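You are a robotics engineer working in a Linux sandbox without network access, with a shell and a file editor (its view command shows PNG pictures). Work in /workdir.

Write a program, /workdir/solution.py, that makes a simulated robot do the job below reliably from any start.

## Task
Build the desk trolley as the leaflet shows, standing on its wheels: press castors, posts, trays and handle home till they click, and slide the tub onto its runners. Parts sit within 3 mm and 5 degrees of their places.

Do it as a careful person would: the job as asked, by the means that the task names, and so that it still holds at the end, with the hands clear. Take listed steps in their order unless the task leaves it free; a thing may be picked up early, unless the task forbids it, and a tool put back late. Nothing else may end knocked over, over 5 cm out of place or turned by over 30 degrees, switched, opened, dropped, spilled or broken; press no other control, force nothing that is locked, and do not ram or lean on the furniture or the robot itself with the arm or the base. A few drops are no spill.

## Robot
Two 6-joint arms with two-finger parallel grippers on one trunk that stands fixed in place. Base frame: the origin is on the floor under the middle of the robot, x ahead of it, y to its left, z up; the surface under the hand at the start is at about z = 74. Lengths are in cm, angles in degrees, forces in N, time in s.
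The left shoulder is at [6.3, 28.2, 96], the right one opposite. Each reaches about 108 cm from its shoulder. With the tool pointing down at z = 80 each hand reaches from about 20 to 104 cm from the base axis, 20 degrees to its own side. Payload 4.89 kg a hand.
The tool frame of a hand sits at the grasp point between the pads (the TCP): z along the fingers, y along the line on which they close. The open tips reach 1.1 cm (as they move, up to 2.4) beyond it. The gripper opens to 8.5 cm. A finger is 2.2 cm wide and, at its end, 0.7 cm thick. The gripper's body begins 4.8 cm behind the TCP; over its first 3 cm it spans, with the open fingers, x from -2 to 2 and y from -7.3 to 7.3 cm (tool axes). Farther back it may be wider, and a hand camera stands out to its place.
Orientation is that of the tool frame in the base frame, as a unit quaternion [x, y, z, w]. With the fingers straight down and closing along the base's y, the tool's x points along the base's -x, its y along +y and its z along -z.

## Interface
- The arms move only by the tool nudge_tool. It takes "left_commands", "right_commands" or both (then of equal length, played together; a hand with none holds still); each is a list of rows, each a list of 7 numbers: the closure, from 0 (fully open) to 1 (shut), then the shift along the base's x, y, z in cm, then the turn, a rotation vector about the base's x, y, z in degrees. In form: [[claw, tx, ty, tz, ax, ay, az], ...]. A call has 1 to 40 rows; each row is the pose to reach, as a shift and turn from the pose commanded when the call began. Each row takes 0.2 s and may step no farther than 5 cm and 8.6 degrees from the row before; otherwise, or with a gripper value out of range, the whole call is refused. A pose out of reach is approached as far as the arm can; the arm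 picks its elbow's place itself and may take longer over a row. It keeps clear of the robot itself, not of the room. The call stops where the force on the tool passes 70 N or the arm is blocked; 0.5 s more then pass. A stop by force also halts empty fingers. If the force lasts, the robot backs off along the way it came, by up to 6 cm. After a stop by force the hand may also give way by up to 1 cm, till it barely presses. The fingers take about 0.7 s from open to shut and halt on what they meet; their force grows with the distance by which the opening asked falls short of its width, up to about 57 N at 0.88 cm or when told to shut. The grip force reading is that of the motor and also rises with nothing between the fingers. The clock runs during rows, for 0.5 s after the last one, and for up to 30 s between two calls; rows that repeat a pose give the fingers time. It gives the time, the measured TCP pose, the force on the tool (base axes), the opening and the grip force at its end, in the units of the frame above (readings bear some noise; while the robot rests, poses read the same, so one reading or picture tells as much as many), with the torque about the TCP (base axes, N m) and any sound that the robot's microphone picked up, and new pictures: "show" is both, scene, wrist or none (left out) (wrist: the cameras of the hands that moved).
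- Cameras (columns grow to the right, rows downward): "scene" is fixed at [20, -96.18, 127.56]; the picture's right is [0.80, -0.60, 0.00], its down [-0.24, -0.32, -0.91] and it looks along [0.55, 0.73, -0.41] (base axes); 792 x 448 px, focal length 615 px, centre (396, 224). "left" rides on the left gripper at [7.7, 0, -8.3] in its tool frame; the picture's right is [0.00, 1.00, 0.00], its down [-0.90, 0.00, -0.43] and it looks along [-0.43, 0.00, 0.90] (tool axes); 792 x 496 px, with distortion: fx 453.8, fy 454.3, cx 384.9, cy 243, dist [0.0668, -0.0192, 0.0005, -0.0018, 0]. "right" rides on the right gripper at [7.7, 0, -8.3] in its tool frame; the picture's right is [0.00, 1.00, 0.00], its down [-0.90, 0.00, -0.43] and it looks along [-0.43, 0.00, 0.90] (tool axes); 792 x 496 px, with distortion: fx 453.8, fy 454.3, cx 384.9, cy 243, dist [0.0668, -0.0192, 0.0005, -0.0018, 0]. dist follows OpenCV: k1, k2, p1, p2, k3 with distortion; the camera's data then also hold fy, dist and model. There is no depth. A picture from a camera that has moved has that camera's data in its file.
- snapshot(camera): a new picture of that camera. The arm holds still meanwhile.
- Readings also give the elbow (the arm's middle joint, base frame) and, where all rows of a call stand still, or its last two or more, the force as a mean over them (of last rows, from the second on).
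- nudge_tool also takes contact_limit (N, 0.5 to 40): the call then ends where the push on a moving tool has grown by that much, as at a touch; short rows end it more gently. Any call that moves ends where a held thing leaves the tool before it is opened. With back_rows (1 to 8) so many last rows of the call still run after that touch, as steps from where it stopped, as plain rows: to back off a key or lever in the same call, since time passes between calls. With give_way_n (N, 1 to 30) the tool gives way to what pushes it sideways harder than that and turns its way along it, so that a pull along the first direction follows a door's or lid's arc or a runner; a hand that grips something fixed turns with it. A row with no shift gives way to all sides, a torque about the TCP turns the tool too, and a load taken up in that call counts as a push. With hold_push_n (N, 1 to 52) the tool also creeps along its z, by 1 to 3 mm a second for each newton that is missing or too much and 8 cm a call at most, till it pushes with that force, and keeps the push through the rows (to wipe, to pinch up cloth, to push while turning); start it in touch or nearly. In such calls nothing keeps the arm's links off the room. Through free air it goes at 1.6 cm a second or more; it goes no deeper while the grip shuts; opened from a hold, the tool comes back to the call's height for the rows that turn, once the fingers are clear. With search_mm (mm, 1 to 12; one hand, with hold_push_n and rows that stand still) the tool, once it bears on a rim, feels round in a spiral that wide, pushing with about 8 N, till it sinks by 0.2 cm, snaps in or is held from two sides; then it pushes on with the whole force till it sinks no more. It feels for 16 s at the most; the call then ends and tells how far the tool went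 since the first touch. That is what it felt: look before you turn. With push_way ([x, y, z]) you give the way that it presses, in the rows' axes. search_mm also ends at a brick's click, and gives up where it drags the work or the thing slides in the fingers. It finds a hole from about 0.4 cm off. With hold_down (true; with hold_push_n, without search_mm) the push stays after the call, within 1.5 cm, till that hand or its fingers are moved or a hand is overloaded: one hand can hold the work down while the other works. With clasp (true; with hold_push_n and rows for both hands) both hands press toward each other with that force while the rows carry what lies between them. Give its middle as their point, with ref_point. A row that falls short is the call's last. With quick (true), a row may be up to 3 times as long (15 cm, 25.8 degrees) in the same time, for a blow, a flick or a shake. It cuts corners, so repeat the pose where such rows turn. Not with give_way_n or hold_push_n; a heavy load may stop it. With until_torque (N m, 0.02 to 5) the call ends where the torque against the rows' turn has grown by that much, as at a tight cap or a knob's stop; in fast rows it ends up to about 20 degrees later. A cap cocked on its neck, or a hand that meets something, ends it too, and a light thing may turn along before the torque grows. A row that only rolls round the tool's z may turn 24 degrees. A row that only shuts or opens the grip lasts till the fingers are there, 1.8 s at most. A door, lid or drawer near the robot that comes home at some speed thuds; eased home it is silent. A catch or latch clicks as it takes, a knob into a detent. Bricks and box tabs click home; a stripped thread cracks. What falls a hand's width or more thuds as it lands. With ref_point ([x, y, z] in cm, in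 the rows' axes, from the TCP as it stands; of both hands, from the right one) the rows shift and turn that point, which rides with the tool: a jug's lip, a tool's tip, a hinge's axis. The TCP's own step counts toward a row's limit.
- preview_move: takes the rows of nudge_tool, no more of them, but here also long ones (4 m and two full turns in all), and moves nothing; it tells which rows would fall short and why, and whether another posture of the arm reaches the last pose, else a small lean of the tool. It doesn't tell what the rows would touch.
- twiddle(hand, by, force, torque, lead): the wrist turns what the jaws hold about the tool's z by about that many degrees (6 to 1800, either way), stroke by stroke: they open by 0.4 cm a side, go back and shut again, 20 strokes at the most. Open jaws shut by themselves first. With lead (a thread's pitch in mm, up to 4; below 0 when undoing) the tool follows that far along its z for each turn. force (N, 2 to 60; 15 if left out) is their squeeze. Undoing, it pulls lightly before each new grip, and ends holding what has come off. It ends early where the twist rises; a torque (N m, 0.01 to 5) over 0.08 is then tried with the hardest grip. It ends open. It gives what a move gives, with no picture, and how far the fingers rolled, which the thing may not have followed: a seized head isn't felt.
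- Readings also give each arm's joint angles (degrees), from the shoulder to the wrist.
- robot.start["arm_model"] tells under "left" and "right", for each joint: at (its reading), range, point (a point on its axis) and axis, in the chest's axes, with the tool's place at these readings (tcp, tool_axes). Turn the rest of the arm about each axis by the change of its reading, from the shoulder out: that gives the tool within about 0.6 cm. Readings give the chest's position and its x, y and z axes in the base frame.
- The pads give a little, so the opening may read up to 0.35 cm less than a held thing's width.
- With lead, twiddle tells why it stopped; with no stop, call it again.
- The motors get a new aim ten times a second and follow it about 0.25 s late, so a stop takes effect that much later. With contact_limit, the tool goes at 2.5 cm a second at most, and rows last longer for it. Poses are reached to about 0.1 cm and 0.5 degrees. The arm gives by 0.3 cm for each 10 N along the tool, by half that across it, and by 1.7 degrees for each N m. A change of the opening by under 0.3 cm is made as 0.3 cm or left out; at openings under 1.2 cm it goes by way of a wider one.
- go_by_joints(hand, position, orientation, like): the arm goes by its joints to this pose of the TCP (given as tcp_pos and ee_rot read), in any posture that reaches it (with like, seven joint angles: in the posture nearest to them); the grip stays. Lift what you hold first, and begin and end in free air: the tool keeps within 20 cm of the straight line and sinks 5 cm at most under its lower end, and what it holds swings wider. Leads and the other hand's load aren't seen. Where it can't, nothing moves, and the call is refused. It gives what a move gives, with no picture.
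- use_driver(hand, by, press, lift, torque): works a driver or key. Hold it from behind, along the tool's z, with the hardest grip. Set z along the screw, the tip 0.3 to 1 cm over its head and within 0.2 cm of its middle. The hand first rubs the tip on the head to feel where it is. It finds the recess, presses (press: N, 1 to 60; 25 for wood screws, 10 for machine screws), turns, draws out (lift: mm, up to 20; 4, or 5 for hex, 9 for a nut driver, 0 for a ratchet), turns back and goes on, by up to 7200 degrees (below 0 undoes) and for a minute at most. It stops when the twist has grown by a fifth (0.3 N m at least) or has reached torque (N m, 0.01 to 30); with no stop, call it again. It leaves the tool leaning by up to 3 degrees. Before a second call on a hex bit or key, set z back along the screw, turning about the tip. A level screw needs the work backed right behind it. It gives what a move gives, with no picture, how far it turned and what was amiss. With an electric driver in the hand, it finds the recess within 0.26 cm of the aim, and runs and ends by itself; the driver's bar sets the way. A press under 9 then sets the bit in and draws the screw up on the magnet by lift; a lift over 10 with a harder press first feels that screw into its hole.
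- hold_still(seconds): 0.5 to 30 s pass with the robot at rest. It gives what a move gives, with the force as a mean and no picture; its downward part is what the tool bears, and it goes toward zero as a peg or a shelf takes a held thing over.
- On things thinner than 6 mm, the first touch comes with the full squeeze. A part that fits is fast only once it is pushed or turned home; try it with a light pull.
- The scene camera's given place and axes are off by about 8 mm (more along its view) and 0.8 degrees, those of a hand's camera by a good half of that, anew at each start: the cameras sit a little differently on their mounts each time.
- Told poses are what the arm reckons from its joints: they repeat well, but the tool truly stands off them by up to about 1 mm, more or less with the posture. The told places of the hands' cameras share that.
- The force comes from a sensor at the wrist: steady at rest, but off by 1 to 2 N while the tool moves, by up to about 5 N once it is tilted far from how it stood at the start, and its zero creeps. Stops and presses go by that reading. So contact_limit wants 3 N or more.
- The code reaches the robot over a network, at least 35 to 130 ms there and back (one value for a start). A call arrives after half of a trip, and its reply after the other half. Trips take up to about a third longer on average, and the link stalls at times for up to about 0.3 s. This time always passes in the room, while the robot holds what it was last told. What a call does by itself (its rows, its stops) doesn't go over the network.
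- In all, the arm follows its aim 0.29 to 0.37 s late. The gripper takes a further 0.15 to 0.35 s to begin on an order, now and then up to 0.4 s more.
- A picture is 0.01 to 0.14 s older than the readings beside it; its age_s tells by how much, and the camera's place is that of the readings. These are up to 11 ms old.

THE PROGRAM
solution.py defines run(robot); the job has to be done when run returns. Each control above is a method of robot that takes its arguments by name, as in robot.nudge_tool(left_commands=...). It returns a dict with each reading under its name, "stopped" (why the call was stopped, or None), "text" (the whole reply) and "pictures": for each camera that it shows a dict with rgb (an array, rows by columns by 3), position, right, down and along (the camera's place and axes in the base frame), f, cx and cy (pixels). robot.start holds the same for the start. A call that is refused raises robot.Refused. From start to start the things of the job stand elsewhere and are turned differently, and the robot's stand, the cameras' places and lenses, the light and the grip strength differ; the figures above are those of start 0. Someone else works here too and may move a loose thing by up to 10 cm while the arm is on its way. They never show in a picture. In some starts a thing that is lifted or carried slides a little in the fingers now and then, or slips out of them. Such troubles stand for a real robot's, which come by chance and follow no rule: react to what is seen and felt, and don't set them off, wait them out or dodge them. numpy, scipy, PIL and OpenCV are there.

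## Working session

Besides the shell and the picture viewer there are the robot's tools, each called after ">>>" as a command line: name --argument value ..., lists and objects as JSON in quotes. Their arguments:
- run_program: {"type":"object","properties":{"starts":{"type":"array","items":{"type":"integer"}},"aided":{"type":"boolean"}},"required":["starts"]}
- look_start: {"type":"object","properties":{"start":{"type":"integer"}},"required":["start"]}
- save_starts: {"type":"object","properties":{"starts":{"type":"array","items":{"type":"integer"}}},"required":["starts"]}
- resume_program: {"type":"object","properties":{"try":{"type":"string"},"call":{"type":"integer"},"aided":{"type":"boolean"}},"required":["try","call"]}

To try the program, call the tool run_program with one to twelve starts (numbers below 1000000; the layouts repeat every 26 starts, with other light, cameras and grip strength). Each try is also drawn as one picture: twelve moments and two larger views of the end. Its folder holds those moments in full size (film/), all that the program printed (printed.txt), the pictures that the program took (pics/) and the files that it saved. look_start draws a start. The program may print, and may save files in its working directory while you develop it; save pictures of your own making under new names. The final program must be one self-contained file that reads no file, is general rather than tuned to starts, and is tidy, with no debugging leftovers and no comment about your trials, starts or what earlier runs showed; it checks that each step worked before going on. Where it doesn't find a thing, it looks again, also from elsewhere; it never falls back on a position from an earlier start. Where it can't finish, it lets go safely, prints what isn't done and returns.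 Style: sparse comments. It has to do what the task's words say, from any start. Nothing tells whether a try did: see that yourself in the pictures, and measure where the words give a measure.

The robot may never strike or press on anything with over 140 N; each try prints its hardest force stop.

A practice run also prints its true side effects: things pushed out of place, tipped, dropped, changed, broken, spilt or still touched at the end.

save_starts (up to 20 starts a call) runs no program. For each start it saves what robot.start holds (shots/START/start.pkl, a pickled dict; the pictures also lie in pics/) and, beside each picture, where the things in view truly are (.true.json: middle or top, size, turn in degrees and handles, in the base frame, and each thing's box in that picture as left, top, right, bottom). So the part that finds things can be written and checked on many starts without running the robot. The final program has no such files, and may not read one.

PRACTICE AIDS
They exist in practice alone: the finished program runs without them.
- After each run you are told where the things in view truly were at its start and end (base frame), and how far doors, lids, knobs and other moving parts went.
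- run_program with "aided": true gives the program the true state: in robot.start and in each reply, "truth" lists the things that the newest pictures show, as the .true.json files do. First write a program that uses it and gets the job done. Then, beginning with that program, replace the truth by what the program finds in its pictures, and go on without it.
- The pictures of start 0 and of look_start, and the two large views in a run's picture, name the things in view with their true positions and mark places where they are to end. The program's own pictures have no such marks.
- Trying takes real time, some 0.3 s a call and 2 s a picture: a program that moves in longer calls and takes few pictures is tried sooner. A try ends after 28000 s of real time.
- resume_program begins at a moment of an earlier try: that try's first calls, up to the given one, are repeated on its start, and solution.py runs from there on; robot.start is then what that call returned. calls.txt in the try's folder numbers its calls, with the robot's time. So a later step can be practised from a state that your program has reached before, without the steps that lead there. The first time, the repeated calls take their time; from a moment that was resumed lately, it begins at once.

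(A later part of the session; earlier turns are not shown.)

View /workdir/tmp/a.png

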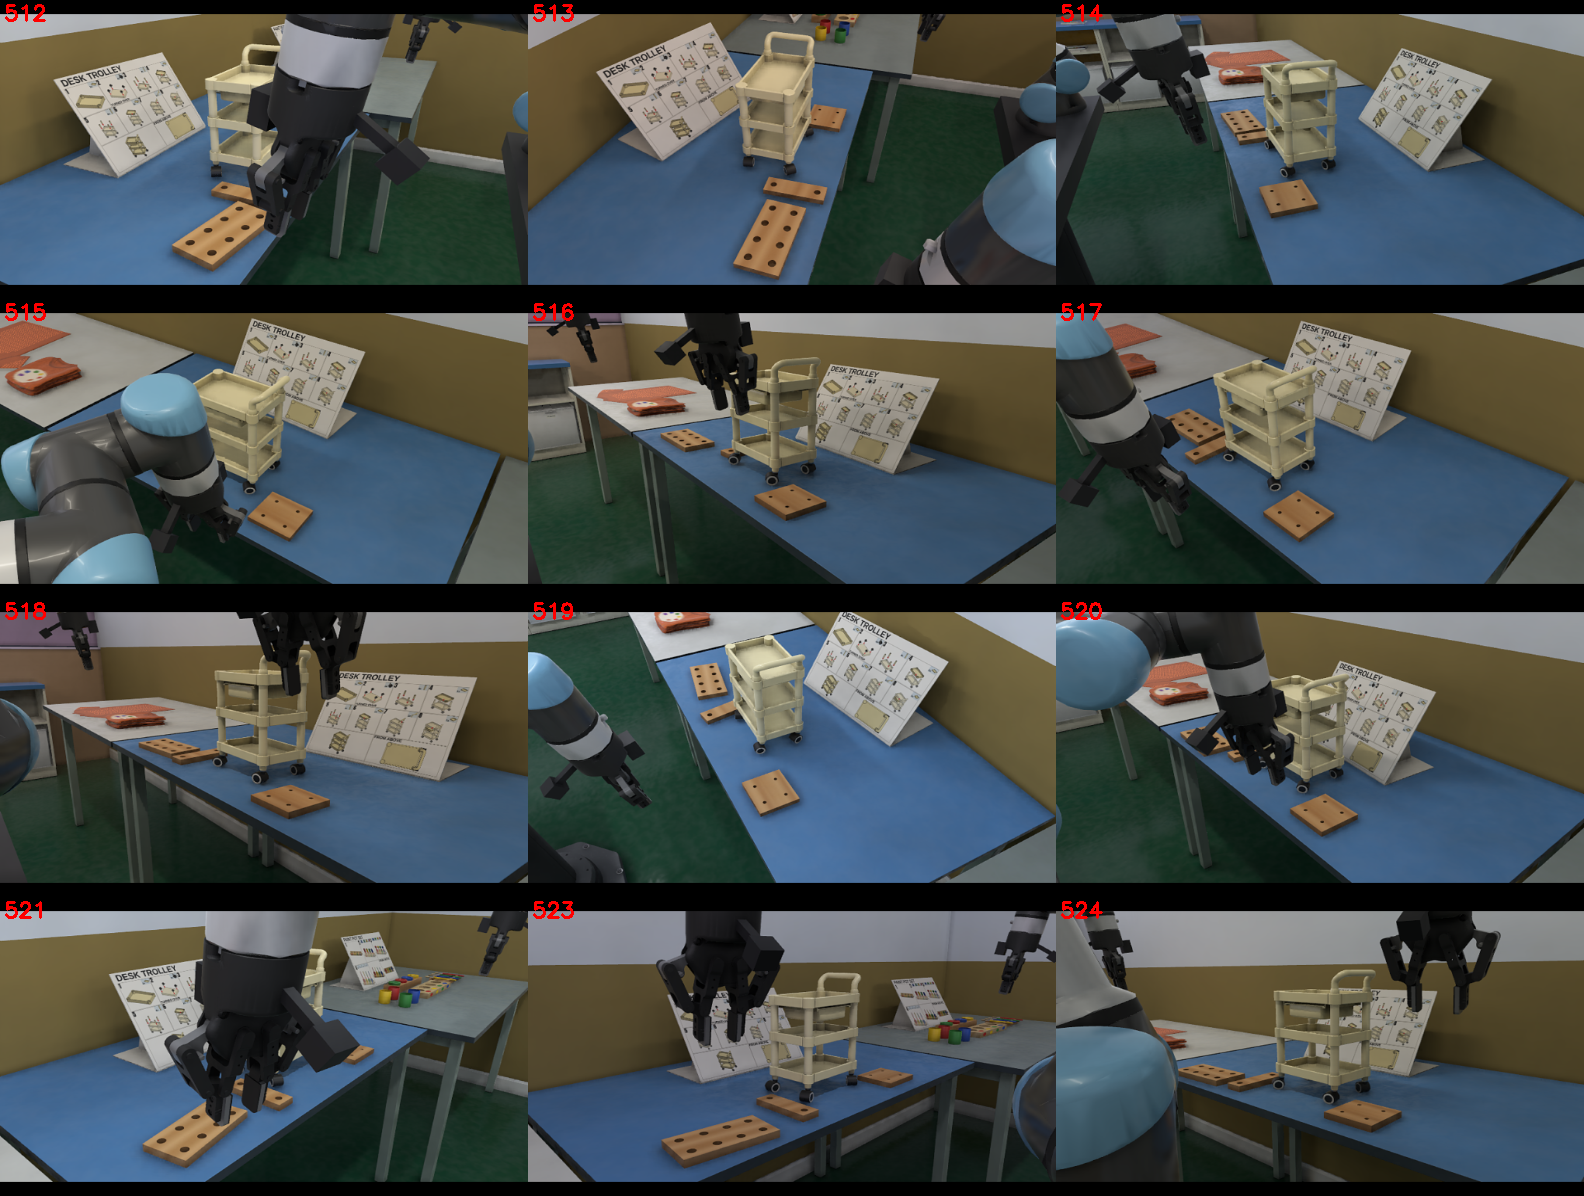

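```bash
cd /workdir && grep -n "#" solution.py | head -80; sed -n 1,30p solution.py; tail -60 solution.py
```

```text
26:# ---------------------------------------------------------------- geometry
123:# ---------------------------------------------------------------- shapes
271:# ---------------------------------------------------------------- the arms' joints
364:# ---------------------------------------------------------------- pictures
675:# ---------------------------------------------------------------- the parts
834:# ---------------------------------------------------------------- moving
1138:# ---------------------------------------------------------------- finding things
1609:# ---------------------------------------------------------------- taking stock
1913:# ---------------------------------------------------------------- taking hold
2272:        if fits[0].score < 0.55 and thing.name != "castor":  # it may have swung far between the pads
2290:# ---------------------------------------------------------------- the job
2794:        if self.tub and self.parts("tub"):  # it has dropped off its runners
"""Builds the desk trolley: castors, posts, shelf, posts, top, handle, tub."""
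import collections
import contextlib
import copy
import functools
import heapq
import itertools
import math

import cv2
import numpy as np
from scipy.ndimage import gaussian_filter, maximum_filter1d
from scipy.spatial.transform import Rotation

HANDS = ("left", "right")
X, Y, Z = np.eye(3)
DOWN = np.diag([-1.0, 1.0, -1.0])
MIRROR = np.diag([1.0, -1.0, 1.0])
TABLE = 74.0


class Trouble(Exception):
    """A step could not be done."""


# ---------------------------------------------------------------- geometry

def unit(v):
    v = np.asarray(v, float)
    return v / np.maximum(np.linalg.norm(v, axis=-1, keepdims=True), 1e-12)
                self.put_aside(arm)
        if self.calibrated:
            self.take_stock(self.sweep())
            if not any(room_for(part, [part.T], [self.trolley])[0] < 0 for part in self.parts("hanging tub", *KIT)):
                self.mind_trolley()

    def persist(self, step, *args):
        for tries in range(7):
            self.whim = max(tries - 1, 0)
            try:
                if tries:
                    self.recover()
                return step(*args)
            except Trouble as trouble:
                print(trouble)
        raise Trouble("giving up")

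    def far_first(self):
        return sorted(CORNERS, key=lambda corner: -math.dist(apply(self.trolley.T, corner), self.left.shoulder))

    def build(self):
        self.persist(self.calibrate)
        for corner in self.far_first():
            self.persist(self.mount_castor, corner)
        self.persist(self.turn_over)
        for tier, tray in enumerate(("shelf", "top")):
            for corner in self.far_first():
                self.persist(self.mount_post, corner, tier)
            self.persist(self.mount_tray, tray, tier + 1)
        self.persist(self.mount_handle)
        self.persist(self.mount_tub)

    def withdraw(self):
        """Lets go of everything, and takes the hands away."""
        for arm in sorted(self.arms, key=lambda arm: arm.load is None):
            try:
                if arm.load:
                    self.put_aside(arm)
            except Trouble:
                self.slide(arm, shifted(arm.aim, (TABLE - arm.load.corners()[:, 2].min()) * Z), 0.5, 5)
            if arm.grasp:
                self.let_go(arm)
        for arm in self.arms:
            with contextlib.suppress(Trouble):
                self.park(arm)

    def undone(self):
        return [f"{count} x {name}" for name, count in self.wanted.items() if count]


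def run(robot):
    builder = Builder(robot)
    try:
        builder.build()
    except Trouble:
        print("Not done:", ", ".join(builder.undone()))
    else:
        print("The trolley is built.")
    with contextlib.suppress(Trouble):
        builder.withdraw()
```

```bash
cd /workdir && ls runs | tail -8; find runs shots -maxdepth 2 \( -name "*502*" -o -name "*522*" \) | head
```

```text
109_start516
109_start517
109_start518
109_start519
109_start520
109_start521
109_start523
109_start524
runs/104_start502
runs/105_start522
```

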